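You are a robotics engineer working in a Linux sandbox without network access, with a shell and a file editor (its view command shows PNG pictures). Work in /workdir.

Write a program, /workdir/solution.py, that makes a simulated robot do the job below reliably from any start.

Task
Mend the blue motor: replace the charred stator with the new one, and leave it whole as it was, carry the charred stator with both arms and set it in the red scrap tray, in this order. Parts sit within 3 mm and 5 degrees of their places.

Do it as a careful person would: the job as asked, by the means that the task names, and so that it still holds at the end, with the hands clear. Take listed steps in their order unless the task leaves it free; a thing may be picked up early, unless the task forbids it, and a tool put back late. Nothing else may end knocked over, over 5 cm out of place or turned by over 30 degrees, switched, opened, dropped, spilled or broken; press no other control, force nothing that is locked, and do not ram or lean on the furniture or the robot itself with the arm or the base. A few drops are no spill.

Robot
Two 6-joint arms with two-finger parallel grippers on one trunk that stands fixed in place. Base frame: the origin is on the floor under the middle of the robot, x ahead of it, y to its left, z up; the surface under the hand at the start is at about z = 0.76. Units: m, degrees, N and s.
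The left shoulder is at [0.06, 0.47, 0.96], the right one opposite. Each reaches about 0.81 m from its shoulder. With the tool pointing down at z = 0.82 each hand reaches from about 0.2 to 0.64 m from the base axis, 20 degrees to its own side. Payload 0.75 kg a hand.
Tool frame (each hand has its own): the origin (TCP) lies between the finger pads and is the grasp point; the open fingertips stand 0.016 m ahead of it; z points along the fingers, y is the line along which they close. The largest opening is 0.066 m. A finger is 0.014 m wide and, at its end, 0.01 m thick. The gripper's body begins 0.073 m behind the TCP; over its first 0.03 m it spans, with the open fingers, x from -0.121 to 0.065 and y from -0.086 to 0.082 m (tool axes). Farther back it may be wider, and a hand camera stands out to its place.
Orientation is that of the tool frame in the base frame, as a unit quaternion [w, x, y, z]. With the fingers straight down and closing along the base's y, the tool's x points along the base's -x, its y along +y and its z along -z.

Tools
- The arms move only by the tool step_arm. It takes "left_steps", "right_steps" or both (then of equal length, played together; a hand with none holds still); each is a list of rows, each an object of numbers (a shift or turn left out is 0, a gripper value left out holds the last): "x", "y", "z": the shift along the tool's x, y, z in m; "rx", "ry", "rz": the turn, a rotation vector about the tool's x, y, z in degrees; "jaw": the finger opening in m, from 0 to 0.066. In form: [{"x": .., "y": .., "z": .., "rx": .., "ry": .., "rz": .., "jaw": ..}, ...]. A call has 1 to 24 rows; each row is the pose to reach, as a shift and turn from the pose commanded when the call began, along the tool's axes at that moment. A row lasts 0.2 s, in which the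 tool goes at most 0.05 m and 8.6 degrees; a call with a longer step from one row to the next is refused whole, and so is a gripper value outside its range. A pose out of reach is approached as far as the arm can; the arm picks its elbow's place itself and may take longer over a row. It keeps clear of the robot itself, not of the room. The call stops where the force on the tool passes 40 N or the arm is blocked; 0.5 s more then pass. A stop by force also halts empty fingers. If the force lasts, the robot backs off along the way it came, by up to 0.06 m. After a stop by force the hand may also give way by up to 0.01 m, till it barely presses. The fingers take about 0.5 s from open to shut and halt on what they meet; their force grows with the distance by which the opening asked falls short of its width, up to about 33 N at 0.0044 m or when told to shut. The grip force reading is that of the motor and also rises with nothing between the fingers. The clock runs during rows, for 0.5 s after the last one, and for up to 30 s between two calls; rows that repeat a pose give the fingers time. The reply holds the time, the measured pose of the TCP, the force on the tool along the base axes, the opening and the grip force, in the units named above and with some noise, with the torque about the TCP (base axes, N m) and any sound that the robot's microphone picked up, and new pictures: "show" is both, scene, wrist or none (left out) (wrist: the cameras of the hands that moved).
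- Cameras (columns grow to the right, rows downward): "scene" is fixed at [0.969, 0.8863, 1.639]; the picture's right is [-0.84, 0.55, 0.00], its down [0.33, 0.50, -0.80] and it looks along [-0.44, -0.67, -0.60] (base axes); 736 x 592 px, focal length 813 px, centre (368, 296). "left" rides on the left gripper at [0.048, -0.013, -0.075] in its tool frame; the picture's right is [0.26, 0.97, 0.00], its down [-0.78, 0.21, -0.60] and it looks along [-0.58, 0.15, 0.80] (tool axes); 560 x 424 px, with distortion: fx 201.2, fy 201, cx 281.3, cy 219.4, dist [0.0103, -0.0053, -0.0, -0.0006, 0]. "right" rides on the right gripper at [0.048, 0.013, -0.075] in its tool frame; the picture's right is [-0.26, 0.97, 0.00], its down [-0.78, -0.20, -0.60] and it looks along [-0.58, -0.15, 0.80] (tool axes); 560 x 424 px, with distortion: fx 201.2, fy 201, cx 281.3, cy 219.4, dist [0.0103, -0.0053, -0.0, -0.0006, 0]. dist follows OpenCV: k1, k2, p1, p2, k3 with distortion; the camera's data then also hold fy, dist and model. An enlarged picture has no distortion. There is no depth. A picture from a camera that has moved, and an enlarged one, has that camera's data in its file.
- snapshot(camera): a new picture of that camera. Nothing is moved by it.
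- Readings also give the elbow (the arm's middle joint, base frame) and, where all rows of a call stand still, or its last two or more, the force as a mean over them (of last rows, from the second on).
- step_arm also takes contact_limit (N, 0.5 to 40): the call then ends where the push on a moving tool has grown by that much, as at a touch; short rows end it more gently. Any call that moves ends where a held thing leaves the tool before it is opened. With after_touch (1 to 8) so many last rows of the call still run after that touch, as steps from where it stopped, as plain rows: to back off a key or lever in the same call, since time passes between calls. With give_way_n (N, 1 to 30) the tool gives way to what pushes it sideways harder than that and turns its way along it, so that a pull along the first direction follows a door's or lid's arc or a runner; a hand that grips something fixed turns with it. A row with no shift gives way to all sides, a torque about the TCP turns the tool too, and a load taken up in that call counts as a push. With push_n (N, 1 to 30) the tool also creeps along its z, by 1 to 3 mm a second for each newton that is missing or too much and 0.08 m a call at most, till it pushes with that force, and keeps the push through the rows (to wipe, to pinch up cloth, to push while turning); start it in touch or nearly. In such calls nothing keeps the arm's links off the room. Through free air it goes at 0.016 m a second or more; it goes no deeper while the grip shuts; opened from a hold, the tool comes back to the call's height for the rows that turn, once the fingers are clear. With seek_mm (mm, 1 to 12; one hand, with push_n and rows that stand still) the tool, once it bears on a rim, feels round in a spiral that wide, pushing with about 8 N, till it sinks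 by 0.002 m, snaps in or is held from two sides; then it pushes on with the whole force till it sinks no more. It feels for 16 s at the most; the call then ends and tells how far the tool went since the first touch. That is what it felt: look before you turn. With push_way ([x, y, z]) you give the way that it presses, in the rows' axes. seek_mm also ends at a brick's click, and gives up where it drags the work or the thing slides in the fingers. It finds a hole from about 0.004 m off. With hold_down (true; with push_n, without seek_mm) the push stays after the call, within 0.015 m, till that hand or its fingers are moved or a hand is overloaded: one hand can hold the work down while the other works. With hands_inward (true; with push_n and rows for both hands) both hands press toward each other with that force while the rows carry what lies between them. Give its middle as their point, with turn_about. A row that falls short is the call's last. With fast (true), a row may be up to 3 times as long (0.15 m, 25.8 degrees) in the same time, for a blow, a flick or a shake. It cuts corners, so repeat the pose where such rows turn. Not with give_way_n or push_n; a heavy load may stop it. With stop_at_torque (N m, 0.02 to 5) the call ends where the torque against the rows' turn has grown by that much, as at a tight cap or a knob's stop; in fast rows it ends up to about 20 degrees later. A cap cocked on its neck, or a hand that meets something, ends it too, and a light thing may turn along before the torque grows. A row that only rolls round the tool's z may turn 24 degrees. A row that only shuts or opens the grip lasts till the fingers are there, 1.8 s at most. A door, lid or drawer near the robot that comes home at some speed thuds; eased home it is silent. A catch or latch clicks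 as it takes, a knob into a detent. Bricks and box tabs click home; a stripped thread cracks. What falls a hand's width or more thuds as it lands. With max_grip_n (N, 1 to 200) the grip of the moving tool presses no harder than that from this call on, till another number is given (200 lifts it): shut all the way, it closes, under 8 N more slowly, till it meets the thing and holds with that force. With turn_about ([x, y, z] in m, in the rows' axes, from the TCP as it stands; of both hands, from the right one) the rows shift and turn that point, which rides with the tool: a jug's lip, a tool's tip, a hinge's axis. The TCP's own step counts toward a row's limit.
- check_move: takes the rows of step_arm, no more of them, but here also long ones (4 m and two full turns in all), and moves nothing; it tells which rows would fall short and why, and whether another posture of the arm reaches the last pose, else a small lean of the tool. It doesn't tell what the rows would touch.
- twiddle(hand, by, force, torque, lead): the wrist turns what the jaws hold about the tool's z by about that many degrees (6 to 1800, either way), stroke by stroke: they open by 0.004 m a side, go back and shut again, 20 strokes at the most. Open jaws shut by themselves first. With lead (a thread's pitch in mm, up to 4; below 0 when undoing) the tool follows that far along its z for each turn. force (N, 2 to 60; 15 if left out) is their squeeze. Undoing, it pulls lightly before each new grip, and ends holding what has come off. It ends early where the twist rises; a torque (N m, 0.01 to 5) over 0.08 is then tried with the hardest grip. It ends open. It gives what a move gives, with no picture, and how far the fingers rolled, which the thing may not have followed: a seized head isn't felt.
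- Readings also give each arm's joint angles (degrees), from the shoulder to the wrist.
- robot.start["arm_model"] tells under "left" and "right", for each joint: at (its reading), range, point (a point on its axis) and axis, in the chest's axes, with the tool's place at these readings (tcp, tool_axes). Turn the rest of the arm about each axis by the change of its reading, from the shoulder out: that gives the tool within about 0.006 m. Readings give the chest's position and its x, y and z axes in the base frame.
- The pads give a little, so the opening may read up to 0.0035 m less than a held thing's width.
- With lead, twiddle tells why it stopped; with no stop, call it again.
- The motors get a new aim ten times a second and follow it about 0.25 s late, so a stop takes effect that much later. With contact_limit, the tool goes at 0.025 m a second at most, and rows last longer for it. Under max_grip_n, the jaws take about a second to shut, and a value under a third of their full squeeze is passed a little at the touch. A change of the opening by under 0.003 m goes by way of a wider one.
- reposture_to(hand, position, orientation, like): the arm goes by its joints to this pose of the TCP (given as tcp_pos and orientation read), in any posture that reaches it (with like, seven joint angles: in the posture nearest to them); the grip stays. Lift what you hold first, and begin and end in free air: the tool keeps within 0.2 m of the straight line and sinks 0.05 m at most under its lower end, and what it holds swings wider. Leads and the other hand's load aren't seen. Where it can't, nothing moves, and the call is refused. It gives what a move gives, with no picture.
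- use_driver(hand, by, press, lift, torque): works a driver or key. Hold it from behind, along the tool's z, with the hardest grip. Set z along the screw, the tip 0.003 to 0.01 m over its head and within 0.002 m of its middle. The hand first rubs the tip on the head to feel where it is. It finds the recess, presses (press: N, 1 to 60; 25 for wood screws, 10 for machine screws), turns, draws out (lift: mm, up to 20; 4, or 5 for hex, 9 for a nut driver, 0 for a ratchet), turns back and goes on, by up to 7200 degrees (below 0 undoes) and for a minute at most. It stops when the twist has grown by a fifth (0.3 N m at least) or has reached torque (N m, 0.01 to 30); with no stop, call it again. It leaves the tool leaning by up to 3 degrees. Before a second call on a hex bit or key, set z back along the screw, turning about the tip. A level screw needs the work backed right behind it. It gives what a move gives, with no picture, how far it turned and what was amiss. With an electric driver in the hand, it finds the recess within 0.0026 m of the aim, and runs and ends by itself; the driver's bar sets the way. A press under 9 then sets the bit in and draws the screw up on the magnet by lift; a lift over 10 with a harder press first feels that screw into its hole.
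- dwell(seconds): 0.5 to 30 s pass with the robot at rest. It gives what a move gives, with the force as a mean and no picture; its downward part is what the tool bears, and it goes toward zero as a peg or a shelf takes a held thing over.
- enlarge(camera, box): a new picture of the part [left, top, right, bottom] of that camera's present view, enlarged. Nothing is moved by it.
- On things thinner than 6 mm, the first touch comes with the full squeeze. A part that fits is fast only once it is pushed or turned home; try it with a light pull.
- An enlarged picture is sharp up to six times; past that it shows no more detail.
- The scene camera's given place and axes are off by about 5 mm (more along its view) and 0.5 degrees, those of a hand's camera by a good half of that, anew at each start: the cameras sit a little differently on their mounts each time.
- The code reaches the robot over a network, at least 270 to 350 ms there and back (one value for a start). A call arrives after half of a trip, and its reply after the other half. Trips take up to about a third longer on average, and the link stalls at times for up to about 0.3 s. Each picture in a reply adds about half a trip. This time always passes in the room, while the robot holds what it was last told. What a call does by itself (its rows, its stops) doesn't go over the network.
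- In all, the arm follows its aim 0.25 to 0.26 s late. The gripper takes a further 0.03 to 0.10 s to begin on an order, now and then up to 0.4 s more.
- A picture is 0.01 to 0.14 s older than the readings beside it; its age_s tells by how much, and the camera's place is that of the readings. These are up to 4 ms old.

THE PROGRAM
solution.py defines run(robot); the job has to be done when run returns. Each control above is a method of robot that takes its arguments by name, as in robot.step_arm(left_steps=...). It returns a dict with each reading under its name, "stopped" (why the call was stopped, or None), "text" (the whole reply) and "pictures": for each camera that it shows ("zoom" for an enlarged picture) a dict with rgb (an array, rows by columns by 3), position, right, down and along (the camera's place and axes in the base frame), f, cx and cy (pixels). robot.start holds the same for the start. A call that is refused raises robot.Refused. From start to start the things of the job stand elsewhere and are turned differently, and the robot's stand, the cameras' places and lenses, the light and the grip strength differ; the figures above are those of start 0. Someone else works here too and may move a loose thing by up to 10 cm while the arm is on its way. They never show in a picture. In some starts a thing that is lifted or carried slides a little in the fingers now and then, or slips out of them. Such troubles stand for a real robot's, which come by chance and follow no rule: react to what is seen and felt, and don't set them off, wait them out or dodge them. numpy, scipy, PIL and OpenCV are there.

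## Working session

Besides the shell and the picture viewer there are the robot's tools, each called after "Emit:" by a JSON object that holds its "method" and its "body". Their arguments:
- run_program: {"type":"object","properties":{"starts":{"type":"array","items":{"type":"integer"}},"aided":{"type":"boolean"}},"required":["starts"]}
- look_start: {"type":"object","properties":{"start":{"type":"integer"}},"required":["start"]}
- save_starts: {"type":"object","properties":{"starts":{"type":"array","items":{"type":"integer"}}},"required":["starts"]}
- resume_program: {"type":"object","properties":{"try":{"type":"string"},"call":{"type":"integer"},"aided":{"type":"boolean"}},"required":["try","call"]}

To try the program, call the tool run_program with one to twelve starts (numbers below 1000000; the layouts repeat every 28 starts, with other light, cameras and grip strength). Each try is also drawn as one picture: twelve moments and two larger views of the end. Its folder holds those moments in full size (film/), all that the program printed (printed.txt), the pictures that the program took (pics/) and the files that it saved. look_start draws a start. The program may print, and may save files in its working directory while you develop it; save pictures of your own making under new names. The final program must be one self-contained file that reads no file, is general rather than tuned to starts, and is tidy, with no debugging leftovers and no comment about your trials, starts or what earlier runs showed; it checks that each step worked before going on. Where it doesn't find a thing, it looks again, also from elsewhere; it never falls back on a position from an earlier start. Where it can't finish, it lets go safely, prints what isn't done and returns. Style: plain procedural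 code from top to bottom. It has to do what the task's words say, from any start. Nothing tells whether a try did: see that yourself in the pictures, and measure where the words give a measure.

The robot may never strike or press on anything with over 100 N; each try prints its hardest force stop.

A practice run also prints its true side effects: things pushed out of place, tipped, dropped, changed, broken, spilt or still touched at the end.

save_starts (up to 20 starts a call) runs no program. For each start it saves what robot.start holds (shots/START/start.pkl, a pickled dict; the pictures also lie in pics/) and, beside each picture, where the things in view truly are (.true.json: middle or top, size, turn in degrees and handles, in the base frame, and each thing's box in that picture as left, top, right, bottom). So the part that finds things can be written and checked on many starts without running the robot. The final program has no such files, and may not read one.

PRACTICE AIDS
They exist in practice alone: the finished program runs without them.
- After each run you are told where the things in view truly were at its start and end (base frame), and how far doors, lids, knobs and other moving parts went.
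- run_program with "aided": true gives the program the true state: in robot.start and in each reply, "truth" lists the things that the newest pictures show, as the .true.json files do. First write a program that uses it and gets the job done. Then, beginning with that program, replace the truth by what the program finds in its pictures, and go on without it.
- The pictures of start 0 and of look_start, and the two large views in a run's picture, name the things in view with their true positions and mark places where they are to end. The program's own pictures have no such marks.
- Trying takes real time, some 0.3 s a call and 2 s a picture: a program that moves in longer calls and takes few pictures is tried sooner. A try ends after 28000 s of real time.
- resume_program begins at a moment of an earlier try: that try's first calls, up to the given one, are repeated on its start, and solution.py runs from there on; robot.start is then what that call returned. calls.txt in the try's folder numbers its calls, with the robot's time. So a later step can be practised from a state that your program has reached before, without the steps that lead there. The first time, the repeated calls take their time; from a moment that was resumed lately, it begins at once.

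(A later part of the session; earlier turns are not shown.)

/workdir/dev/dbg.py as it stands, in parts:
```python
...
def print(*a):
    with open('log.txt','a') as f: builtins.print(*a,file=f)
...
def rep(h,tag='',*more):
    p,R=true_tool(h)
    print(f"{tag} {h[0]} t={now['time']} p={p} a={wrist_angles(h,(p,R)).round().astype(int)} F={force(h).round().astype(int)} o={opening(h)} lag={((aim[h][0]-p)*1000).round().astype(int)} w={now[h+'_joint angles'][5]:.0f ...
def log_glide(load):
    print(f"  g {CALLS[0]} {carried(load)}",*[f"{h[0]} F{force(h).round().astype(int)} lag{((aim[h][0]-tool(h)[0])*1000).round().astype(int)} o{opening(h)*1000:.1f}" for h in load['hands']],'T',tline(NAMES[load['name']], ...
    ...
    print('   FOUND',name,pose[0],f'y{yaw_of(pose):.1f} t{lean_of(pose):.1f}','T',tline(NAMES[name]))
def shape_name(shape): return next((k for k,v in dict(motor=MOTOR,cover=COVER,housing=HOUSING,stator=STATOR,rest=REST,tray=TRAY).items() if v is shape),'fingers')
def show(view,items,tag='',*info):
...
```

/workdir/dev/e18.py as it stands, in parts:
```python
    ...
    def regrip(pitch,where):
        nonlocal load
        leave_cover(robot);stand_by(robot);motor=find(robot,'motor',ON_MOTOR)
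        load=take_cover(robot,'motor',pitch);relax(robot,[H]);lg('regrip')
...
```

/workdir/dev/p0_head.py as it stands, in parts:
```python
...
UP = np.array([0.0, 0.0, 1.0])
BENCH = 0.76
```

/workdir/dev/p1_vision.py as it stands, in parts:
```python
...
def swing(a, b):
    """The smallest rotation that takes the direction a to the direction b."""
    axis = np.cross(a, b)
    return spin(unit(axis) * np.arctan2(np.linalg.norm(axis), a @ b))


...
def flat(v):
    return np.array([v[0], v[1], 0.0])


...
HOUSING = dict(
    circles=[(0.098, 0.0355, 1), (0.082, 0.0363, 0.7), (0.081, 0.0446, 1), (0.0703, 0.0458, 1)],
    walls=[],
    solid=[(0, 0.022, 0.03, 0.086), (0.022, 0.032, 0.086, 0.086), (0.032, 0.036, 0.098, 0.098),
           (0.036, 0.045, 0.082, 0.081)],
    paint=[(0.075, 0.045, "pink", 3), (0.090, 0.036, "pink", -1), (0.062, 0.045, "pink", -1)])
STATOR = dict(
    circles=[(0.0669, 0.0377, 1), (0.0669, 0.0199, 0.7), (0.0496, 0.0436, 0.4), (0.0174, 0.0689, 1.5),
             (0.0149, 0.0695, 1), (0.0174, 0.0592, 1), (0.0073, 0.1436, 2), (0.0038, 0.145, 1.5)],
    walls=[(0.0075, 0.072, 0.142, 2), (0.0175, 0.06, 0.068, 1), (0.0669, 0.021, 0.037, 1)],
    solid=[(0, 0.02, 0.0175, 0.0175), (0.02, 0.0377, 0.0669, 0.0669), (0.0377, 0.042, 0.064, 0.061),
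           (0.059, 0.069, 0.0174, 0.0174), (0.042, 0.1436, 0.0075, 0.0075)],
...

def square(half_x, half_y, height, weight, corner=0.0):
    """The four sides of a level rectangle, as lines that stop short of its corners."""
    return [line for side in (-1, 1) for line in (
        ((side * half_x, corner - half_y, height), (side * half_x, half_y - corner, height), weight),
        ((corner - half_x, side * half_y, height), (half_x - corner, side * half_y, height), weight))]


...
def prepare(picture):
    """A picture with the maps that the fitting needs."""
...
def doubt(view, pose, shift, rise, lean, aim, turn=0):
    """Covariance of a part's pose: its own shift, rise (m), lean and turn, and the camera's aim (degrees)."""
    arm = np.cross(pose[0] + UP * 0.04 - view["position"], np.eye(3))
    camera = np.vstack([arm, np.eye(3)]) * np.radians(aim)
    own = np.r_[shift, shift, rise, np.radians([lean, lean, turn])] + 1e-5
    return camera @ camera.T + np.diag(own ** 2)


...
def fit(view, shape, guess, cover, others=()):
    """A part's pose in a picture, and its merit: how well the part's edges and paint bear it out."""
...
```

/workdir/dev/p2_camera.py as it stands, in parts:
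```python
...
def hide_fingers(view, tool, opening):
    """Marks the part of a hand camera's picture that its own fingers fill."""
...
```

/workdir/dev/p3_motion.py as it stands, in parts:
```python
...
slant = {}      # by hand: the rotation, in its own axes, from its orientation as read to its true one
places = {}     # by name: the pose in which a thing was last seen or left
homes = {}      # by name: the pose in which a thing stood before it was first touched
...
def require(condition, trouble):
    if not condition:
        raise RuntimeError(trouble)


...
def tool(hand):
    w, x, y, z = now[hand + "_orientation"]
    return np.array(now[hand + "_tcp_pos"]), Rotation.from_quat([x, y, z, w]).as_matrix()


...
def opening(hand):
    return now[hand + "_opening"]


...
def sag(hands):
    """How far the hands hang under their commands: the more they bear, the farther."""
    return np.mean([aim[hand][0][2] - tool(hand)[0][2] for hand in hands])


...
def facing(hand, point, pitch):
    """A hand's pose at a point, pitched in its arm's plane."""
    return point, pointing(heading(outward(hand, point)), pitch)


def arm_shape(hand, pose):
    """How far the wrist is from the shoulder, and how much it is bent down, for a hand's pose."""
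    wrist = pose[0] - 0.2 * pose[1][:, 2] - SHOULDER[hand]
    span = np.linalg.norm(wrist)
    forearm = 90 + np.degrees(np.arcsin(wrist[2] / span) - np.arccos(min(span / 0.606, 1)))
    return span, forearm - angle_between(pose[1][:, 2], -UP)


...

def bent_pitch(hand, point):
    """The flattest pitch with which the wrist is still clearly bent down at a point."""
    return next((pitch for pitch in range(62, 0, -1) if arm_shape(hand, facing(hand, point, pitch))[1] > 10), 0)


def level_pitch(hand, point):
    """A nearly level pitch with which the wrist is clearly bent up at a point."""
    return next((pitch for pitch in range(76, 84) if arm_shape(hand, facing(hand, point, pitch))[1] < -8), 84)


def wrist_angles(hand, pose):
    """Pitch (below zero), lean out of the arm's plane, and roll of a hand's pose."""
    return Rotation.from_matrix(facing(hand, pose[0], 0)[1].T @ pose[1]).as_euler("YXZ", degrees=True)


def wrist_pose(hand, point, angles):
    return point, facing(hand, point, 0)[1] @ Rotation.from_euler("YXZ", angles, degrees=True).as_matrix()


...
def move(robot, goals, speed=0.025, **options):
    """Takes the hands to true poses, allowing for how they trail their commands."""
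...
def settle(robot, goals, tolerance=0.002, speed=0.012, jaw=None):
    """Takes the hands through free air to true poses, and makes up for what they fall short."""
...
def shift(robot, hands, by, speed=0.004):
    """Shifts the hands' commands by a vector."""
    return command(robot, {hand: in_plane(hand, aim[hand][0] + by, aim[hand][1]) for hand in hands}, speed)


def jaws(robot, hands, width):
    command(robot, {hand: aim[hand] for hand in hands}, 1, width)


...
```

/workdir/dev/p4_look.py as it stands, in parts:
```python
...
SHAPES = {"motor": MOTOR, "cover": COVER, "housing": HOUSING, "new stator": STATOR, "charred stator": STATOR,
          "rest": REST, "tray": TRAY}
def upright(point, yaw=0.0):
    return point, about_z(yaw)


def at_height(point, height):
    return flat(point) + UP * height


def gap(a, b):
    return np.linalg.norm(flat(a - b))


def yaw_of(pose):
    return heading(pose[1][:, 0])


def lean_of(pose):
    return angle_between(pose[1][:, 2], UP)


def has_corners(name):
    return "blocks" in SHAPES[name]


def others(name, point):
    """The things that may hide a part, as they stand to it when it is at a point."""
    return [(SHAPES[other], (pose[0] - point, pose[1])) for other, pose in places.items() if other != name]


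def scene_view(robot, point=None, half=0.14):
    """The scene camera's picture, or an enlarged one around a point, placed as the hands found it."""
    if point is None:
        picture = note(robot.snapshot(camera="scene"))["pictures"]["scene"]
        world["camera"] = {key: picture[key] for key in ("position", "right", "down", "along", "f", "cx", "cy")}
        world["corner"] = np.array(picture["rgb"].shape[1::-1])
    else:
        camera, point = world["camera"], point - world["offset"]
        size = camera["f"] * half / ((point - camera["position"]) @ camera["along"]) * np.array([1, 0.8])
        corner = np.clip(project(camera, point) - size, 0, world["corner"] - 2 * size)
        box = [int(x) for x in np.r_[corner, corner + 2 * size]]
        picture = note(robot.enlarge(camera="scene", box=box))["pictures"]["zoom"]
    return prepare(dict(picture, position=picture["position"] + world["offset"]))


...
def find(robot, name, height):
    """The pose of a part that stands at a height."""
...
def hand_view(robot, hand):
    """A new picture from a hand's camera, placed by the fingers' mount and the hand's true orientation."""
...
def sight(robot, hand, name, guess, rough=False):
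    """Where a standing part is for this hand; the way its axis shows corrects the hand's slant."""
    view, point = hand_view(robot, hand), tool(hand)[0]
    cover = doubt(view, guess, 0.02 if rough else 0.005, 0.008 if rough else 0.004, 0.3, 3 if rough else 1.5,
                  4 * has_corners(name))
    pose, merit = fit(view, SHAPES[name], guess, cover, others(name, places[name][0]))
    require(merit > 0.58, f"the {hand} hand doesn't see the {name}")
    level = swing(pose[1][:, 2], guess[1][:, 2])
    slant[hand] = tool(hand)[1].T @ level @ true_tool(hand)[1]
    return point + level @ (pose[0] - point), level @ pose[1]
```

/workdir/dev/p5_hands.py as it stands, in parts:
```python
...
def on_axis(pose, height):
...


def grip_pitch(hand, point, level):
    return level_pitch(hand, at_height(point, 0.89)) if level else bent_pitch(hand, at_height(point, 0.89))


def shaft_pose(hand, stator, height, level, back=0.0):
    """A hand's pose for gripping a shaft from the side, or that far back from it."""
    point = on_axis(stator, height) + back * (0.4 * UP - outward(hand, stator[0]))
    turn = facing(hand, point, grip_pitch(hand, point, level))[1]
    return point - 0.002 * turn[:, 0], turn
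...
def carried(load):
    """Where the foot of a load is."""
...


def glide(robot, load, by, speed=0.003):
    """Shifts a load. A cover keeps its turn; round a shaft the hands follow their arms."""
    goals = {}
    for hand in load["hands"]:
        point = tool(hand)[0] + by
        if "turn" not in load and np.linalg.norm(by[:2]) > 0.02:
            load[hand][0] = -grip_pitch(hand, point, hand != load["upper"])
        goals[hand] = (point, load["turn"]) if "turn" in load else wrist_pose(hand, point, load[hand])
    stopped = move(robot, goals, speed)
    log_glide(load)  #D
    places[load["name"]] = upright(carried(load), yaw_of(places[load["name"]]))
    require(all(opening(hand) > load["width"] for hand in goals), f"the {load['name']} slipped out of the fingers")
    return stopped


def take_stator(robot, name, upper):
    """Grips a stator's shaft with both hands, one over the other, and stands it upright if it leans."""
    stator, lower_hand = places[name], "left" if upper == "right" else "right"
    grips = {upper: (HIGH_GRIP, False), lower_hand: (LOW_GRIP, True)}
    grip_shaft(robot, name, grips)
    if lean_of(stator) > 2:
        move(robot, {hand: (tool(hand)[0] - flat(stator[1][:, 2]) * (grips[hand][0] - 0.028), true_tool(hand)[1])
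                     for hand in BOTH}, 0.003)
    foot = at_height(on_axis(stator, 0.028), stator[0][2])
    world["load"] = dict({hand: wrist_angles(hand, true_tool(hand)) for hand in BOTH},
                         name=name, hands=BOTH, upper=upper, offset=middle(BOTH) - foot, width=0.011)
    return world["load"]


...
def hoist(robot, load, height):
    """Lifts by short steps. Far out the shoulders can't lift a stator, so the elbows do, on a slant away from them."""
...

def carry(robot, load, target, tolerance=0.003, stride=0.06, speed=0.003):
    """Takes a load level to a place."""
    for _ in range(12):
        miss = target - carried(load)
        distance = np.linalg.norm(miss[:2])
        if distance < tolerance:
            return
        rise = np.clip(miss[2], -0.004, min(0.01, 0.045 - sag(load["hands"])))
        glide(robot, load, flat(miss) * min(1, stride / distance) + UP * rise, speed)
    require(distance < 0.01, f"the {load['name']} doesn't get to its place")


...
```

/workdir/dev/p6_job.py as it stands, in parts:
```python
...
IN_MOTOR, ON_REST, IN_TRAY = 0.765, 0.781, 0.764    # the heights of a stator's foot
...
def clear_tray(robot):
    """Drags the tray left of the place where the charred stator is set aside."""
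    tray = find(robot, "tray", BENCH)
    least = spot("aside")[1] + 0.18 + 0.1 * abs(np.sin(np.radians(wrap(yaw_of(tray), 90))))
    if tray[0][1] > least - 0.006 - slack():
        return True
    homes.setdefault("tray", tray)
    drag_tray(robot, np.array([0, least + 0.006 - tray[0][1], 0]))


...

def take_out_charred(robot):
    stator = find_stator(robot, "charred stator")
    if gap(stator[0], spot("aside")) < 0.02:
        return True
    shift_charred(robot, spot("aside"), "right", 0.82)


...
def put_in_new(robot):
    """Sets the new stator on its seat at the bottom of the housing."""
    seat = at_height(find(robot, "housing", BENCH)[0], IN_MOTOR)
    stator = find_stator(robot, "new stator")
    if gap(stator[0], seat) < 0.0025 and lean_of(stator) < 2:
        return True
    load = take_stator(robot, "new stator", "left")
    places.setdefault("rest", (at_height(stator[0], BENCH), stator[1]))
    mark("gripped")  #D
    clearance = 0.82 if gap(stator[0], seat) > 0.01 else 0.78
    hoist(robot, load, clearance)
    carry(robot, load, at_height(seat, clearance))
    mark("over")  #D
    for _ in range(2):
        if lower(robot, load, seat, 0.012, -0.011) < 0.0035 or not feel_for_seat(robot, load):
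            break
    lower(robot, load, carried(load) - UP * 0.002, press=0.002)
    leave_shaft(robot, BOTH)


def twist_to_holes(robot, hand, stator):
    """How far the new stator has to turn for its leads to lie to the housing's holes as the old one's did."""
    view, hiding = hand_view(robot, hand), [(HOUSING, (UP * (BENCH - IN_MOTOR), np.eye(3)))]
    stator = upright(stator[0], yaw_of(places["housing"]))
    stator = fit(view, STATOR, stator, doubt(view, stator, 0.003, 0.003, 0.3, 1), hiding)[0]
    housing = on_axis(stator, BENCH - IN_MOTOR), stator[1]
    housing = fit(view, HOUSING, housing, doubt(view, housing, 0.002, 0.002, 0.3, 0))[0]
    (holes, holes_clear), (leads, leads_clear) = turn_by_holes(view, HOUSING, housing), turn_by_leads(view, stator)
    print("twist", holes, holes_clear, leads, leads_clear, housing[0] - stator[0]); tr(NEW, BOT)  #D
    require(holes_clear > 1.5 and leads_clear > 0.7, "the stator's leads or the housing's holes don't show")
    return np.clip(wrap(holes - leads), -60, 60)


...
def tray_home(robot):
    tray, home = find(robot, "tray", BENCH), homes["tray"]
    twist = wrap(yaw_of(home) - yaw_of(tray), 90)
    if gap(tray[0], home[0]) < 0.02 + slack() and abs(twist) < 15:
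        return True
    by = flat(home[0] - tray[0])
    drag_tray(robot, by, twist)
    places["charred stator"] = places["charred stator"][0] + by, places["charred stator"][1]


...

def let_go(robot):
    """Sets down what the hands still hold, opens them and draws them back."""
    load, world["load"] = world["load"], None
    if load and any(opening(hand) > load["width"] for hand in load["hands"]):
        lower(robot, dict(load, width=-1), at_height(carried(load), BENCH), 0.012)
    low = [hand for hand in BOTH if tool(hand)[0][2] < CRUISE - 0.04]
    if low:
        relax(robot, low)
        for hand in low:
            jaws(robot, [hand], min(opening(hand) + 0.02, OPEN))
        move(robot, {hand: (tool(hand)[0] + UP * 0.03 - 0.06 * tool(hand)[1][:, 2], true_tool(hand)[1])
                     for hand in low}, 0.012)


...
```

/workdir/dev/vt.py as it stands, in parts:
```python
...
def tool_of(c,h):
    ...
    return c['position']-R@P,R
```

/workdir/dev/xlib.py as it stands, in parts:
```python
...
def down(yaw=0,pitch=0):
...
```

View /workdir/dev/m1.png

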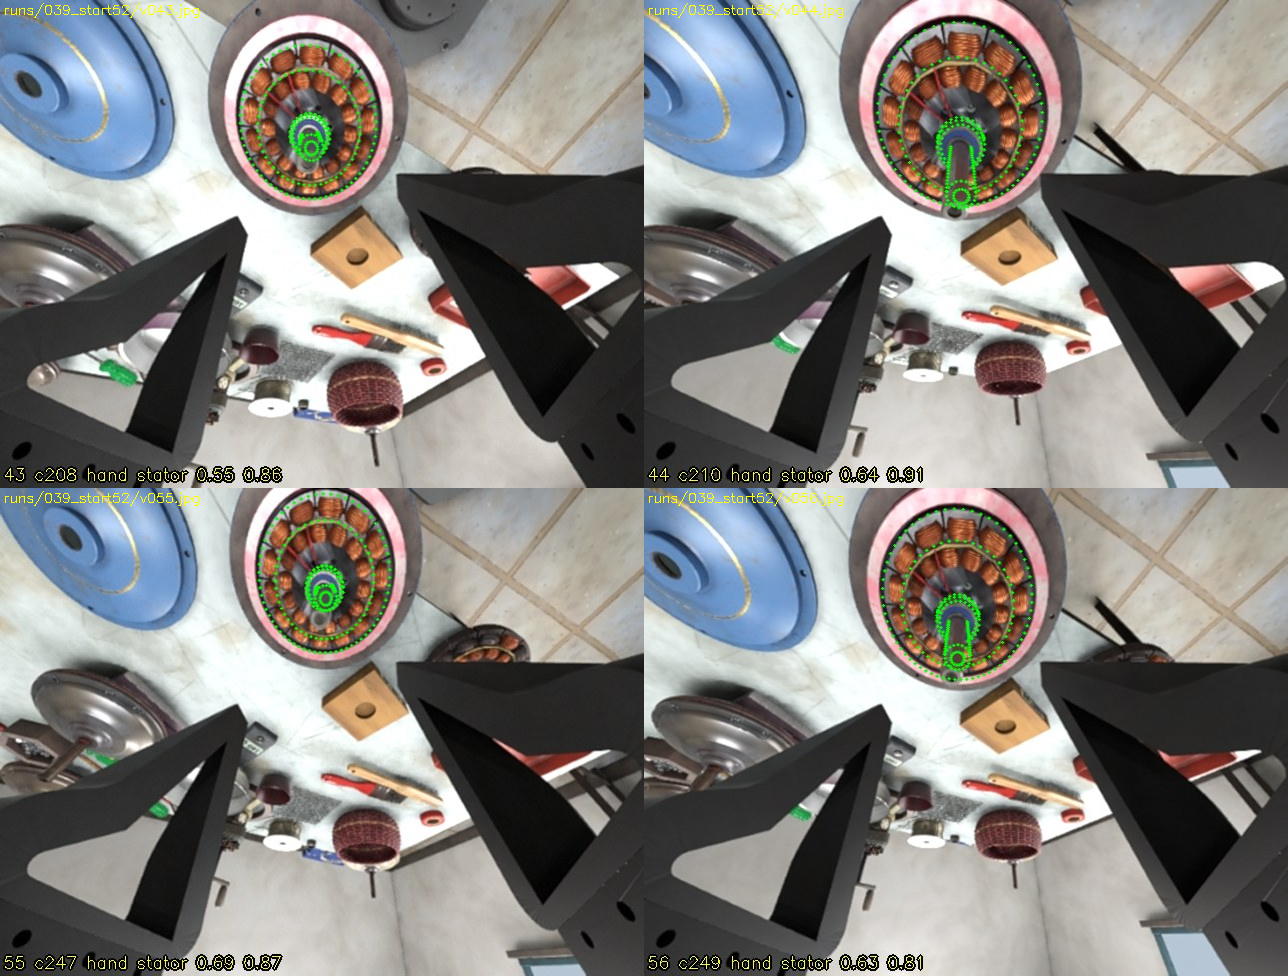

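```bash
cd /workdir; cat > dev/jump.py <<'E'
import re,sys,glob,numpy as np
own=dict(clear_tray='red',push_rest_back='new rest',open_motor='top bott char',pop='top bott char',take_out_charred='char bott',put_in_new='new bott rest',turn_new='new bott',close_motor='top bott new',motor_home='top bott new',make_way='char',fetch_tray='red',scrap_charred='char red',tray_home='red char',rest_home='rest',get_bearings='')
for f in sorted(sum([glob.glob(f'runs/{p}*/log.txt') for p in sys.argv[1:]],[])):
    last={};step=None
    for l in open(f):
        m=re.match(r'== (\w+) call (\d+)',l)
        if not m or m[1] not in own and m[1]!='end': continue
        cur={k:np.array(v.split(),float) for k,v in re.findall(r'(\w+) +\[([^\]]+)\]',l)}
        for k in cur:
            if k in last and step and k not in own[step].split() and np.linalg.norm(cur[k]-last[k])>0.008: print(f,step,m[2],k,last[k],cur[k])
        last.update(cur);step=m[1]
E
python3 dev/jump.py 02 03 | cut -c1-160
```

```text
runs/029_start8/log.txt take_out_charred 151 new [0.599 0.011 0.781] [0.491 0.11  0.76 ]
runs/029_start8/log.txt put_in_new 202 char [ 0.479 -0.133  0.758] [ 0.474 -0.231  0.765]
```

```bash
cd /workdir; rm -rf /tmp/dev_bak3; cp -r dev /tmp/dev_bak3; python3 - <<'E'
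import re
def sub(f,a,b):
    s=open(f).read(); assert s.count(a)==1,(f,a,s.count(a)); open(f,'w').write(s.replace(a,b))
m='dev/p3_motion.py'
s=open(m).read()
i,j=s.index('def bent_pitch'),s.index('def wrist_angles')
s=s[:i]+'''def grip_pitch(hand, point, level):
    """The pitch for gripping a shaft at a point: nearly level, the wrist clearly bent up, or else clearly bent down."""
    pitches, bend = (range(76, 85, 2), -8) if level else (range(2, 63, 3), 10.5)
    bends = np.array([arm_shape(hand, facing(hand, at_height(point, 0.89), pitch))[1] for pitch in pitches])
    return np.interp(-bend, -bends, pitches)


'''+s[j:]
open(m,'w').write(s)
h='dev/p5_hands.py'
sub(h,'''def grip_pitch(hand, point, level):
    return level_pitch(hand, at_height(point, 0.89)) if level else bent_pitch(hand, at_height(point, 0.89))


''','')
s=open(h).read()
i,j=s.index('def glide'),s.index('def take_stator')
s=s[:i]+'''def regrip(robot, load, hand, holder, apart):
    """A hand that has lost the shaft takes it again, beside the one that still holds it."""
    jaws(robot, [hand], 0.04)
    shift(robot, [holder], UP * (0.03 - sag([holder])), 0.006)
    settle(robot, {hand: wrist_pose(hand, tool(holder)[0] + apart, load[hand])}, 0.003, 0.008, 0.04)
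    jaws(robot, [hand], 0)
    rep(hand, "regrip")  #D
    require(0.012 < opening(hand) < 0.017, "the fingers missed the shaft")
    shift(robot, [hand], UP * (0.03 - sag([hand])), 0.006)


def glide(robot, load, by, speed=0.003):
    """Shifts a load. A cover keeps its turn; round a shaft the hands follow their arms."""
    goals, before = {}, {hand: tool(hand)[0] for hand in load["hands"]}
    for hand, point in before.items():
        if "turn" not in load and np.linalg.norm(by[:2]) > 0.015:
            level = hand != load["upper"]
            load[hand][0] += grip_pitch(hand, point, level) - grip_pitch(hand, point + by, level)
        goals[hand] = (point + by, load["turn"]) if "turn" in load else wrist_pose(hand, point + by, load[hand])
    stopped = move(robot, goals, speed)
    log_glide(load)  #D
    holders = [hand for hand in goals if opening(hand) > load["width"]]
    places[load["name"]] = upright(carried(load), yaw_of(places[load["name"]]))
    require(holders, f"the {load['name']} slipped out of the fingers")
    for hand in set(goals) - set(holders):
        regrip(robot, load, hand, holders[0], before[hand] - before[holders[0]])
        stopped = None
    return stopped


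'''+s[j:]
open(h,'w').write(s)
sub(h,'''def carry(robot, load, target, tolerance=0.003, stride=0.06, speed=0.003):
    """Takes a load level to a place."""
    for _ in range(12):
        miss = target - carried(load)
        distance = np.linalg.norm(miss[:2])
        if distance < tolerance:
            return
        rise = np.clip(miss[2], -0.004, min(0.01, 0.045 - sag(load["hands"])))
        glide(robot, load, flat(miss) * min(1, stride / distance) + UP * rise, speed)
''','''def carry(robot, load, target, tolerance=0.003, stride=0.035, speed=0.003):
    """Takes a load level to a place, and lifts it anew wherever it has sunk."""
    for _ in range(16):
        hoist(robot, load, target[2] - 0.004)
        miss = target - carried(load)
        distance = np.linalg.norm(miss[:2])
        if distance < tolerance:
            return
        glide(robot, load, flat(miss) * min(1, stride / distance) + UP * np.clip(miss[2], -0.004, 0.003), speed)
''')
v='dev/p1_vision.py'
sub(v,'''

def square(half_x''','''SEATED = dict(  # a stator in the housing
    circles=STATOR["circles"] + [(radius, height - 0.005, weight) for radius, height, weight in HOUSING["circles"]],
    walls=STATOR["walls"], paint=STATOR["paint"] + [(0.075, 0.04, "pink", 2)],
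    solid=STATOR["solid"] + [(bottom - 0.005, top - 0.005, *radii) for bottom, top, *radii in HOUSING["solid"]])


def square(half_x''')
l='dev/p4_look.py'
sub(l,'''    view, point = hand_view(robot, hand), tool(hand)[0]
    cover = doubt(view, guess, 0.02 if rough else 0.005, 0.008 if rough else 0.004, 0.3, 3 if rough else 1.5,
                  4 * has_corners(name))
    pose, merit = fit(view, SHAPES[name], guess, cover, others(name, places[name][0]))
''','''    view, point = hand_view(robot, hand), tool(hand)[0]
    cover = doubt(view, guess, 0.02 if rough else 0.005, 0.008 if rough else 0.004, 0.3, 3 if rough else 1.5,
                  4 * has_corners(name))
    shape, hiding = SHAPES[name], others(name, places[name][0])
    if is_seated(name):
        shape, hiding = SEATED, [other for other in hiding if other[0] is not HOUSING]
    pose, merit = fit(view, shape, guess, cover, hiding)
''')
sub(l,'''def scene_view(''','''def is_seated(name):
    """Whether a part was last seen standing in the middle of the housing."""
    return (SHAPES[name] is STATOR and "housing" in places and lean_of(places[name]) < 2
            and gap(places[name][0], places["housing"][0]) < 0.0025)


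def scene_view(''')
j='dev/p6_job.py'
sub(j,'''    if gap(stator[0], seat) < 0.0025 and lean_of(stator) < 2:
        return True
    load = take_stator(robot, "new stator", "left")
''','''    if is_seated("new stator"):
        return True
    load = take_stator(robot, "new stator", "left")
    homes.setdefault("rest", stator)
''')
sub(j,"clearance = 0.82 if gap","clearance = 0.824 if gap")
sub(j,'''def take_out_charred(robot):
''','''def take_out_charred(robot):
    find(robot, "housing", BENCH)
''')
sub(j,'''    view, hiding = hand_view(robot, hand), [(HOUSING, (UP * (BENCH - IN_MOTOR), np.eye(3)))]
    stator = upright(stator[0], yaw_of(places["housing"]))
    stator = fit(view, STATOR, stator, doubt(view, stator, 0.003, 0.003, 0.3, 1), hiding)[0]
    housing = on_axis(stator, BENCH - IN_MOTOR), stator[1]
    housing = fit(view, HOUSING, housing, doubt(view, housing, 0.002, 0.002, 0.3, 0))[0]
''','''    view, stator = hand_view(robot, hand), upright(stator[0], yaw_of(places["housing"]))
    stator = fit(view, SEATED, stator, doubt(view, stator, 0.003, 0.003, 0.3, 1))[0]
    housing = on_axis(stator, BENCH - IN_MOTOR), stator[1]
''')
sub(j,'''    tray, home = find(robot, "tray", BENCH), homes["tray"]
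''','''    tray = find(robot, "tray", BENCH)
    home = homes.get("tray", tray)
''')
sub(j,'''                let_go(robot)
            mark''','''                let_go(robot)
                slant.update(left=np.eye(3), right=np.eye(3))
            mark''')
sub('dev/dbg.py','stator=STATOR,','stator=STATOR,seated=SEATED,')
E
grep -n "bent_pitch\|level_pitch" dev/p*.py; cat dev/vt.py; cat dev/e18.py; cat dev/res.py
```

```text
import sys,time;sys.path.insert(0,'/workdir/dev')
from io_ import *
from mont import mont
import glob
for f in sorted(glob.glob('/workdir/dev/p[0-9]_*.py')): exec(compile(open(f).read(),f,'exec'))
np.set_printoptions(precision=4,suppress=True,linewidth=200)
def show(*a): pass
def shape_name(s): pass
def draw(view,items,scale=1.5,crop=None):
    im=cv2.resize(view['rgb'][...,::-1],None,fx=scale,fy=scale,interpolation=cv2.INTER_CUBIC)
    if 'clear' in view: 
        m=cv2.resize(view['clear'],(im.shape[1],im.shape[0]))<0.5;im[m]=(im[m]*0.6+np.array([40,0,40])).astype('uint8')
    for k,(shape,pose) in enumerate(items):
        pts=outline(view,shape,pose)[0]
        for u in (project(view,placed(pose,pts))+0.5)*scale-0.5: cv2.circle(im,tuple(int(round(x*8)) for x in u),9,[(0,255,0),(0,255,255),(255,0,255),(255,255,0)][k%4],-1,cv2.LINE_AA,3)
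    return im
MA={'right':(np.array([0.0481,0.0128,-0.0747]),np.array([[-0.2563,0.9666,0],[-0.7758,-0.2054,-0.5965],[-0.5766,-0.1532,0.8026]])),
'left':(np.array([0.0484,-0.0128,-0.0746]),np.array([[0.2564,0.9666,0],[-0.7759,0.2057,-0.5963],[-0.5764,0.1529,0.8028]]))}
def tool_of(c,h):
    P,A=MA[h];R=np.array([c['right'],c['down'],c['along']]).T@A
    u,_,v=np.linalg.svd(R);R=u@v
    return c['position']-R@P,R
def run(robot):
    robot=resume(robot);H='right';load=world['load']
    def lg(tag):
        p,R=true_tool(H);t=tfoot(TOP)
        print(f"   {tag} {CALLS[0]} dz={(carried(load)[2]-0.796)*1000:.1f} a={wrist_angles(H,(p,R)).round(1)} F={(force(H)@R).round().astype(int)} M={(np.array(now['right_wrist_torque'])@R).round(1)} lag={((aim[H][0]-p)*1000).round().astype(int)} o={opening(H)*1000:.1f} T={(t*1000).round().astype(int)} t{TRUTH[TOP]['tilt']} {TRUTH[BOT]['tilt']}")
    def regrip(pitch,where):
        nonlocal load
        leave_cover(robot);stand_by(robot);motor=find(robot,'motor',ON_MOTOR)
        load=take_cover(robot,'motor',pitch);relax(robot,[H]);lg('regrip')
    def done(): return 'pop' in world['heard'] or carried(load)[2]>0.796+0.004 or now['stopped']
    def trial(name,wiggle):
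        print('TRIAL',name);world['heard']='';seat=carried(load)
        shift(robot,[H],UP*0.008);lg('pre');base=aim[H]
        for k in range(5):
            if done(): break
            command(robot,{H:wiggle(base,[1,-1,1,-1,0][k])},0.006);lg(name)
        for k in range(10):
            if done(): break
            shift(robot,[H],UP*0.003);lg('pull')
        places['motor']=at_height(carried(load),0.796),places['motor'][1]
        if 'pop' in world['heard']:
            print('RESULT',name,'pop')
            for k in range(12):
                glide(robot,load,0.7*flat(seat-carried(load))*(k<2)-UP*0.005)
                if 'snap' in world['heard'] or sag([H])<-0.016: break
            if 'snap' not in world['heard']: print('NO SNAP');return False
        else: print('RESULT',name,'slip')
        return True
    def rot(axis,deg,pivot):
        def f(b,s):
            S=spin(b[1][:,axis]*np.radians(deg*s));c=b[0]-UP*pivot
            return c+S@(b[0]-c),S@b[1]
        return f
    def lat(axis,d): return lambda b,s:(b[0]+flat(b[1][:,axis])*d*s,b[1])
    first=True
    for name,w in (('leanx',rot(0,4,0.03)),('laty',lat(1,0.022)),('twist',rot(2,15,0)),('pitch',rot(1,6,0.03)),('latx',lat(0,0.018)),('leanx',rot(0,4,0.08))):
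        if not first: regrip(5,None)
        first=False;load['turn']=true_tool(H)[1]
        if not trial(name,w): break
import sys,pickle,base64
run,n=sys.argv[1],int(sys.argv[2]);f=open(f'/workdir/runs/{run}/states.pkl','rb');S={}
while True:
    try: k,b=pickle.load(f);S[k]=b
    except EOFError: break
open('/workdir/solution.py','a').write(f'\nRESUME=({n},{base64.b64encode(S[n])!r})\n')
```

```bash
cd /workdir; python3 - <<'E'
f='dev/p6_job.py';s=open(f).read()
s=s.replace('''def take_out_charred(robot):
    find(robot, "housing", BENCH)
''','''def take_out_charred(robot):
''');open(f,'w').write(s)
E
cat dev/io_.py; ls runs/039_start52/pics | sed -n '1,8p;60,70p'; grep -B12 -A8 "see the cover" runs/039_start43/log.txt | cut -c1-170;  grep -B6 -A8 "see the cover" runs/039_start5/log.txt | cut -c1-170
```

```text
import json,cv2,numpy as np
def load(path):
    path=path.replace('.png','')
    c=json.load(open(path+'.json'))
    c={k:(np.array(v) if isinstance(v,list) else v) for k,v in c.items()}
    c['rgb']=cv2.imread(path+'.png')[...,::-1].copy()
    return c
000_left.json
000_left.png
000_right.json
000_right.png
000_scene.json
000_scene.png
003_scene.json
003_scene.png
123_zoom.png
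124_zoom.json
124_zoom.png
129_right.json
129_right.png
130_left.json
130_left.png
132_right.json
132_right.png
133_left.json
133_left.png
twist -1.0 9.962986 -1.7289707388096645 3.01879820227623 [-0.0001  0.0001 -0.0051]
     T new  [ 0.48   -0.135   0.7645] y-97 t0 | bott [ 0.48  -0.135  0.76 ] y-97 t0
== close_motor call 332 t=530.0 top  [ 0.553 -0.366  0.76 ] y-96 t0 | bott [ 0.48  -0.135  0.76 ] y-97 t0 | char [0.478  0.096  0.7595] y-80 t0 | new  [ 0.48   -0.135   0
   V 62 c335 scene housing 0.94 0.77 [ 0.4766 -0.1349  0.7609] lean [ 0.  -0.1]
   FOUND housing [ 0.4762 -0.1355  0.76  ] y-96.5 t0.1 T bott [ 0.48  -0.135  0.76 ] y-97 t0
   V 63 c336 scene cover 0.92 1.00 [ 0.5479 -0.3646  0.7589] lean [ 0.1 -0.1]
   FOUND cover [ 0.5483 -0.3636  0.76  ] y-96.0 t0.1 T top  [ 0.553 -0.366  0.76 ] y-96 t0
   V 64 c337 scene stator 0.90 0.90 [ 0.4768 -0.1353  0.7659] lean [ 0.1 -0.1]
   FOUND new stator [ 0.4763 -0.1359  0.765 ] y-97.2 t0.1 T new  [ 0.48   -0.135   0.7645] y-97 t0
   V 65 c340 hand cover 0.91 0.99 [ 0.5523 -0.3639  0.7623] lean [0.2 0.1]
   V 66 c342 hand cover 0.92 0.99 [ 0.5519 -0.3657  0.7615] lean [0.3 0.4]
   V 67 c344 hand cover 0.15 0.61 [ 0.5591 -0.4043  0.761 ] lean [-0.6  4.8]
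Trouble: the right hand doesn't see the cover
== close_motor call 347 t=554.5 top  [ 0.58  -0.442  0.76 ] y-96 t0 | bott [ 0.48  -0.135  0.76 ] y-97 t0 | char [0.478  0.096  0.7595] y-80 t0 | new  [ 0.48   -0.135   0
   V 68 c350 scene housing 0.95 0.77 [ 0.4766 -0.1349  0.7609] lean [ 0.  -0.1]
   FOUND housing [ 0.4762 -0.1355  0.76  ] y-96.5 t0.1 T bott [ 0.48  -0.135  0.76 ] y-97 t0
   V 69 c351 scene cover 0.90 1.00 [ 0.5753 -0.4375  0.76  ] lean [ 0.  -0.2]
   FOUND cover [ 0.5753 -0.4375  0.76  ] y-96.5 t0.2 T top  [ 0.58  -0.442  0.76 ] y-96 t0
   V 70 c352 scene stator 0.88 0.91 [ 0.4768 -0.1353  0.766 ] lean [ 0.1 -0.1]
   FOUND new stator [ 0.4764 -0.1359  0.765 ] y-97.2 t0.1 T new  [ 0.48   -0.135   0.7645] y-97 t0
   V 71 c355 hand cover 0.94 0.99 [ 0.5827 -0.4374  0.7629] lean [-0.5 -0.3]
   FOUND cover [ 0.551  -0.3724  0.76  ] y-97.0 t0.2 T top  [ 0.554 -0.371  0.76 ] y-97 t0
   V 56 c257 scene stator 0.90 0.79 [ 0.4831 -0.1363  0.7669] lean [0.  0.1]
   FOUND new stator [ 0.4812 -0.1351  0.765 ] y-96.5 t0.1 T new  [ 0.481  -0.131   0.7645] y-98 t0
   V 57 c260 hand cover 0.74 0.96 [ 0.5521 -0.3739  0.7635] lean [0.4 0.1]
   V 58 c262 hand cover 0.80 0.94 [ 0.5527 -0.3697  0.7635] lean [ 0.1 -1.5]
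   V 59 c264 hand cover 0.10 0.69 [ 0.5647 -0.4058  0.7601] lean [-0.9  3.6]
Trouble: the right hand doesn't see the cover
== close_motor call 267 t=423.7 top  [ 0.56 -0.43  0.76] y-98 t0 | bott [ 0.481 -0.131  0.76 ] y-97 t0 | char [0.476  0.099  0.7595] y-75 t0 | new  [ 0.481  -0.131   0.76
   V 60 c270 scene housing 0.80 0.80 [ 0.4783 -0.134   0.7575] lean [-0.1  0.2]
   FOUND housing [ 0.4808 -0.1357  0.76  ] y-97.0 t0.2 T bott [ 0.481 -0.131  0.76 ] y-97 t0
   V 61 c271 scene cover 0.78 0.98 [ 0.5604 -0.4325  0.7637] lean [-0.   0.1]
   FOUND cover [ 0.557  -0.4315  0.76  ] y-97.0 t0.1 T top  [ 0.56 -0.43  0.76] y-98 t0
   V 62 c272 scene stator 0.90 0.79 [ 0.4826 -0.136   0.7663] lean [0.  0.1]
   FOUND new stator [ 0.4812 -0.1351  0.765 ] y-96.3 t0.1 T new  [ 0.481  -0.131   0.7645] y-98 t0
   V 63 c275 hand cover 0.76 0.97 [ 0.5573 -0.437   0.7638] lean [0.7 1.6]
```

```bash
cd /workdir; cat > dev/t17.py <<'E'
exec(open('/workdir/dev/vt.py').read())
import pickle,re
def states(run):
    f=open(f'/workdir/runs/{run}/states.pkl','rb');S={}
    while True:
        try: k,b=pickle.load(f);S[k]=pickle.loads(b)
        except EOFError: return S
def hview(run,n,h,st,op,sl):
    c=load(f'/workdir/runs/{run}/pics/{n:03d}_{h}');view=prepare(c);point,turn=tool_of(c,h)
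    error=turn@sl@turn.T;view['position']=point+error@(view['position']-point-turn@st['mount'][h])
    for a in('right','down','along'): view[a]=error@view[a]
    hide_fingers(view,(point,turn@sl),op);return view,point,turn
ims=[]
for run in sys.argv[1:]:
  S=states(run);L=open(f'/workdir/runs/{run}/log.txt').read()
  part=L[L.index('== turn_new'):];part=part[:part.index('== close_motor')] if '== close_motor' in part else part
  calls=[int(x) for x in re.findall(r'c(\d+) hand stator',part)][:6]
  for n in calls:
    st=S[n-1];out=[]
    for sl in (np.eye(3),S[calls[0]-1]['slant']['right']):
      view,point,turn=hview(run,n,'right',st,0.066,sl);g=st['places']['new stator']
      for shape,hid in((STATOR,[(HOUSING,(UP*-0.005,np.eye(3)))]),(SEATED,[])):
        pose,m=fit(view,shape,g,doubt(view,g,0.02,0.008,0.3,3),hid)
        lv=swing(pose[1][:,2],UP);s=Rotation.from_matrix(turn.T@lv@turn@sl).as_rotvec(degrees=True)
        out.append(f'{m:.2f} {((point+lv@(pose[0]-point)-g[0])*1000).round().astype(int)} s{s.round(1)[:2]}')
    print(run[-2:],n,' | '.join(out))
E
python3 dev/t17.py 039_start52 039_start27 039_start5 039_start43 039_start53 039_start46
```

```text
Traceback (most recent call last):
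  File "/workdir/dev/t17.py", line 21, in <module>
    view,point,turn=hview(run,n,'right',st,0.066,sl);g=st['places']['new stator']
                    ~~~~~^^^^^^^^^^^^^^^^^^^^^^^^^^^
  File "/workdir/dev/t17.py", line 9, in hview
    c=load(f'/workdir/runs/{run}/pics/{n:03d}_{h}');view=prepare(c);point,turn=tool_of(c,h)
  File "/workdir/dev/io_.py", line 4, in load
    c=json.load(open(path+'.json'))
                ~~~~^^^^^^^^^^^^^^
FileNotFoundError: [Errno 2] No such file or directory: '/workdir/runs/039_start52/pics/208_right.json'
```

```bash
cd /workdir; ls runs/039_start52/pics | grep -E "^2[01].*png"; ls runs/039_start52/pics | grep -E "^0[01].*png" | tr '\n' ' '; head -12 runs/039_start52/calls.txt
```

```text
000_left.png 000_right.png 000_scene.png 003_scene.png 004_scene.png 005_zoom.png 010_left.png 011_right.png 013_left.png 015_right.png 016_zoom.png 017_zoom.png 1 1.8 s reposture_to
2 3.7 s reposture_to
3 4.0 s snapshot
4 4.7 s snapshot
5 5.9 s enlarge
6 8.7 s reposture_to
7 10.6 s reposture_to
8 12.0 s step_arm
9 12.3 s snapshot
10 13.3 s snapshot
11 15.7 s step_arm
12 16.0 s snapshot
```

```bash
cd /workdir; ls runs/039_start52/pics | grep -E "png" | sed 's/.png//' | tr '\n' ' '; grep -cE "snapshot|enlarge" runs/039_start52/calls.txt; grep -nE "snapshot|enlarge" runs/039_start52/calls.txt | awk '{print $1}' | cut -d: -f1 | tr '\n' ' '
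```

```text
000_left 000_right 000_scene 003_scene 004_scene 005_zoom 010_left 011_right 013_left 015_right 016_zoom 017_zoom 023_scene 024_scene 025_zoom 028_left 031_left 043_zoom 044_zoom 048_left 051_left 053_left 069_zoom 070_scene 071_zoom 075_right 077_right 079_right 122_zoom 123_zoom 124_zoom 129_right 130_left 132_right 133_left 135_right 136_left 170_zoom 171_zoom 172_zoom 176_left 177_right 180_left 181_right 183_left 184_right 236_zoom 237_zoom 238_zoom 239_zoom 242_right 244_right 245_right 257_zoom 258_zoom 261_right 264_right 265_right 280_zoom 281_zoom 284_right 286_right 287_right 299_zoom 300_zoom 303_right 305_right 306_right 312_zoom 313_zoom 316_right 318_right 319_right 331_zoom 332_zoom 335_right 337_right 338_right 350_zoom 351_zoom 354_right 356_right 357_right 369_zoom 370_zoom 373_right 375_right 376_right 85
3 4 5 9 10 12 13 14 15 20 21 22 25 27 37 38 41 43 45 58 59 60 63 65 67 101 102 103 107 108 110 111 113 114 142 143 144 148 149 151 152 154 155 202 203 204 205 208 210 211 222 223 226 228 229 243 244 247 249 250 261 262 265 267 268 273 274 277 279 280 291 292 295 297 298 309 310 313 315 316 327 328 331 333 334 
```

```bash
cd /workdir; python3 - <<'E'
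f='dev/t17.py';s=open(f).read()
s=s.replace("def hview(","""def picname(run,n):
    calls=[int(l.split()[0]) for l in open(f'/workdir/runs/{run}/calls.txt') if 'snapshot' in l or 'enlarge' in l]
    files=sorted(f for f in glob.glob(f'/workdir/runs/{run}/pics/*.png') if '/000_' not in f)
    assert len(calls)==len(files);return files[calls.index(n)]
def hview(""").replace("load(f'/workdir/runs/{run}/pics/{n:03d}_{h}')","load(picname(run,n))")
open(f,'w').write(s)
E
python3 dev/t17.py 039_start52 039_start27 039_start5 039_start43 039_start53 039_start46
```

```text
52 208 1.22 [ 2 -5  0] s[-1.8 -0.7] | 1.23 [ 2 -5  0] s[-1.7 -0.8] | 1.24 [ 2 -5  1] s[-1.8 -0.6] | 1.24 [ 2 -5  0] s[-1.7 -0.8]
52 210 1.19 [ 1 -6 -1] s[-1.4 -0.3] | 1.24 [ 2 -6 -1] s[-1.4 -0.3] | 1.15 [ 1 -6 -1] s[-1.6 -0.4] | 1.25 [ 2 -6 -1] s[-1.5 -0.4]
52 211 1.17 [ 2 -6 -1] s[-1.4 -0.3] | 1.24 [ 2 -6 -1] s[-1.4 -0.3] | 1.15 [ 1 -6 -1] s[-1.6 -0.4] | 1.24 [ 2 -6 -1] s[-1.5 -0.4]
52 226 0.76 [-14 -11   5] s[-3.2  4.6] | 1.23 [ 3 -4  0] s[-1.6 -0.6] | 0.76 [-17 -11   7] s[-3.6  4.9] | 1.24 [ 3 -4  0] s[-1.7 -0.7]
52 228 1.14 [ 1 -6  0] s[-1.4 -0.2] | 1.25 [ 2 -6 -1] s[-1.5 -0.3] | 1.15 [ 1 -6  0] s[-1.5 -0.3] | 1.25 [ 2 -6 -1] s[-1.6 -0.4]
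52 229 1.19 [ 2 -6  0] s[-1.4 -0.3] | 1.25 [ 2 -6 -1] s[-1.4 -0.3] | 1.17 [ 1 -6  0] s[-1.6 -0.3] | 1.24 [ 2 -6 -1] s[-1.6 -0.3]
27 235 1.13 [2 4 1] s[ 1.2 -0.2] | 1.23 [3 4 1] s[ 1.3 -0.3] | 1.13 [2 3 1] s[ 1.2 -0.1] | 1.22 [3 4 1] s[ 1.3 -0.3]
27 237 1.08 [1 3 1] s[ 1.2 -0. ] | 1.17 [2 3 1] s[ 1.2 -0.1] | 1.07 [1 3 1] s[1.2 0. ] | 1.18 [2 3 1] s[ 1.2 -0.2]
27 238 1.08 [2 3 1] s[ 1.2 -0.1] | 1.17 [2 3 1] s[ 1.2 -0.2] | 1.07 [1 3 1] s[1.2 0.1] | 1.18 [2 3 1] s[ 1.2 -0.2]
27 248 1.12 [2 3 1] s[ 1.3 -0. ] | 1.20 [1 3 1] s[1.2 0. ] | 1.15 [1 3 1] s[1.3 0. ] | 1.19 [1 3 1] s[1.2 0. ]
27 249 1.17 [1 3 1] s[ 1.3 -0. ] | 1.20 [1 3 1] s[1.2 0. ] | 1.16 [1 3 1] s[1.2 0. ] | 1.20 [1 3 1] s[1.2 0. ]
27 259 1.04 [1 2 2] s[1.2 0.3] | 1.13 [2 3 1] s[ 1.2 -0.1] | 1.04 [1 2 2] s[1.2 0.2] | 1.14 [2 3 1] s[ 1.2 -0.1]
t5 235 1.14 [-1 -5  4] s[ 0.9 -2.9] | 1.24 [ 1 -4  3] s[ 0.9 -3.4] | 1.13 [ 0 -5  4] s[ 0.8 -3.2] | 1.22 [ 1 -4  3] s[ 0.9 -3.5]
t5 237 1.09 [-1 -5  5] s[ 0.9 -2.8] | 1.20 [ 0 -4  3] s[ 1.  -3.4] | 1.07 [ 0 -4  3] s[ 0.9 -3.3] | 1.19 [ 1 -4  3] s[ 0.9 -3.4]
t5 238 1.08 [-1 -5  5] s[ 0.9 -2.8] | 1.19 [ 0 -4  3] s[ 1.  -3.4] | 1.06 [ 0 -4  4] s[ 0.8 -3.2] | 1.20 [ 0 -4  3] s[ 0.9 -3.4]
t5 251 1.09 [-1 -5  5] s[ 0.9 -2.9] | 1.21 [ 0 -4  3] s[ 1.  -3.3] | 1.09 [ 0 -4  4] s[ 0.9 -3.1] | 1.21 [ 0 -4  3] s[ 1.  -3.4]
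t5 252 1.14 [-1 -5  5] s[ 0.9 -2.9] | 1.22 [ 0 -4  3] s[ 1.  -3.3] | 1.13 [ 0 -5  4] s[ 0.9 -3.1] | 1.24 [ 1 -4  3] s[ 1.  -3.4]
43 316 1.31 [ 4  5 -1] s[-0.9  0.6] | 1.27 [3 4 0] s[-0.9  0.8] | 1.32 [3 4 0] s[-0.9  0.9] | 1.26 [3 4 0] s[-0.9  0.8]
43 318 1.27 [4 4 0] s[-0.8  0.8] | 1.23 [3 4 0] s[-0.8  0.8] | 1.29 [3 4 0] s[-0.8  1. ] | 1.23 [3 4 0] s[-0.8  0.8]
43 319 1.25 [ 4  4 -1] s[-0.8  0.7] | 1.22 [3 4 0] s[-0.8  0.8] | 1.23 [3 4 0] s[-0.8  1. ] | 1.22 [3 4 0] s[-0.8  0.8]
43 331 1.23 [3 4 0] s[-0.9  0.8] | 1.21 [3 4 0] s[-0.8  0.9] | 1.23 [3 4 0] s[-0.9  0.9] | 1.21 [3 4 0] s[-0.8  0.9]
43 332 1.25 [3 4 0] s[-0.9  0.8] | 1.23 [3 4 0] s[-0.8  0.9] | 1.24 [3 4 1] s[-0.8  1. ] | 1.23 [3 4 0] s[-0.8  0.9]
53 220 1.18 [0 6 1] s[1.8 1.1] | 1.21 [-1  6  2] s[1.8 1.3] | 1.15 [-2  5  1] s[1.8 1.6] | 1.21 [-2  5  2] s[1.7 1.5]
53 222 1.10 [-1  5  1] s[2.1 1.1] | 1.24 [-3  5  3] s[1.9 1.8] | 1.24 [-3  5  2] s[1.5 1.8] | 1.24 [-3  5  3] s[1.6 1.8]
53 223 1.23 [-2  5  2] s[1.9 1.6] | 1.22 [-3  5  3] s[1.9 1.7] | 1.20 [-3  5  2] s[1.6 1.8] | 1.23 [-3  5  3] s[1.6 1.8]
53 233 1.21 [-3  5  2] s[1.9 1.7] | 1.25 [-3  5  3] s[1.8 1.8] | 1.25 [-3  5  2] s[1.5 1.8] | 1.24 [-3  5  3] s[1.5 1.9]
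53 234 1.20 [-3  5  2] s[1.9 1.7] | 1.24 [-3  5  3] s[1.8 1.8] | 1.24 [-3  5  2] s[1.6 1.8] | 1.25 [-3  5  3] s[1.5 1.9]
53 244 1.25 [-3  5  2] s[1.9 1.7] | 1.26 [-3  5  3] s[1.8 1.8] | 1.27 [-3  5  2] s[1.5 1.8] | 1.26 [-3  5  3] s[1.5 1.8]
46 160 1.17 [-3 -3  1] s[-0.9 -1.2] | 1.24 [-2 -3 -1] s[-1.  -1.4] | 1.16 [-3 -4  1] s[-0.8 -1.2] | 1.25 [-2 -3 -1] s[-1.  -1.4]
46 162 1.13 [-4 -3  0] s[-0.8 -0.9] | 1.22 [-3 -3 -1] s[-0.8 -1.2] | 1.13 [-3 -3  0] s[-1.  -1.1] | 1.23 [-3 -3 -1] s[-1.  -1.2]
46 163 1.10 [-4 -3  1] s[-0.8 -0.9] | 1.25 [-3 -3 -1] s[-0.8 -1.2] | 1.13 [-3 -3  0] s[-0.9 -1.1] | 1.21 [-3 -3 -1] s[-1.  -1.2]
46 173 1.22 [-4 -3  0] s[-1. -1.] | 1.24 [-3 -3 -1] s[-0.8 -1. ] | 1.21 [-3 -3 -1] s[-1.2 -1.2] | 1.24 [-3 -3 -1] s[-1.  -1.1]
46 174 1.20 [-4 -3  0] s[-1. -1.] | 1.24 [-3 -3 -1] s[-0.8 -1. ] | 1.23 [-3 -3 -1] s[-1.2 -1.2] | 1.22 [-3 -3 -1] s[-1. -1.]
```

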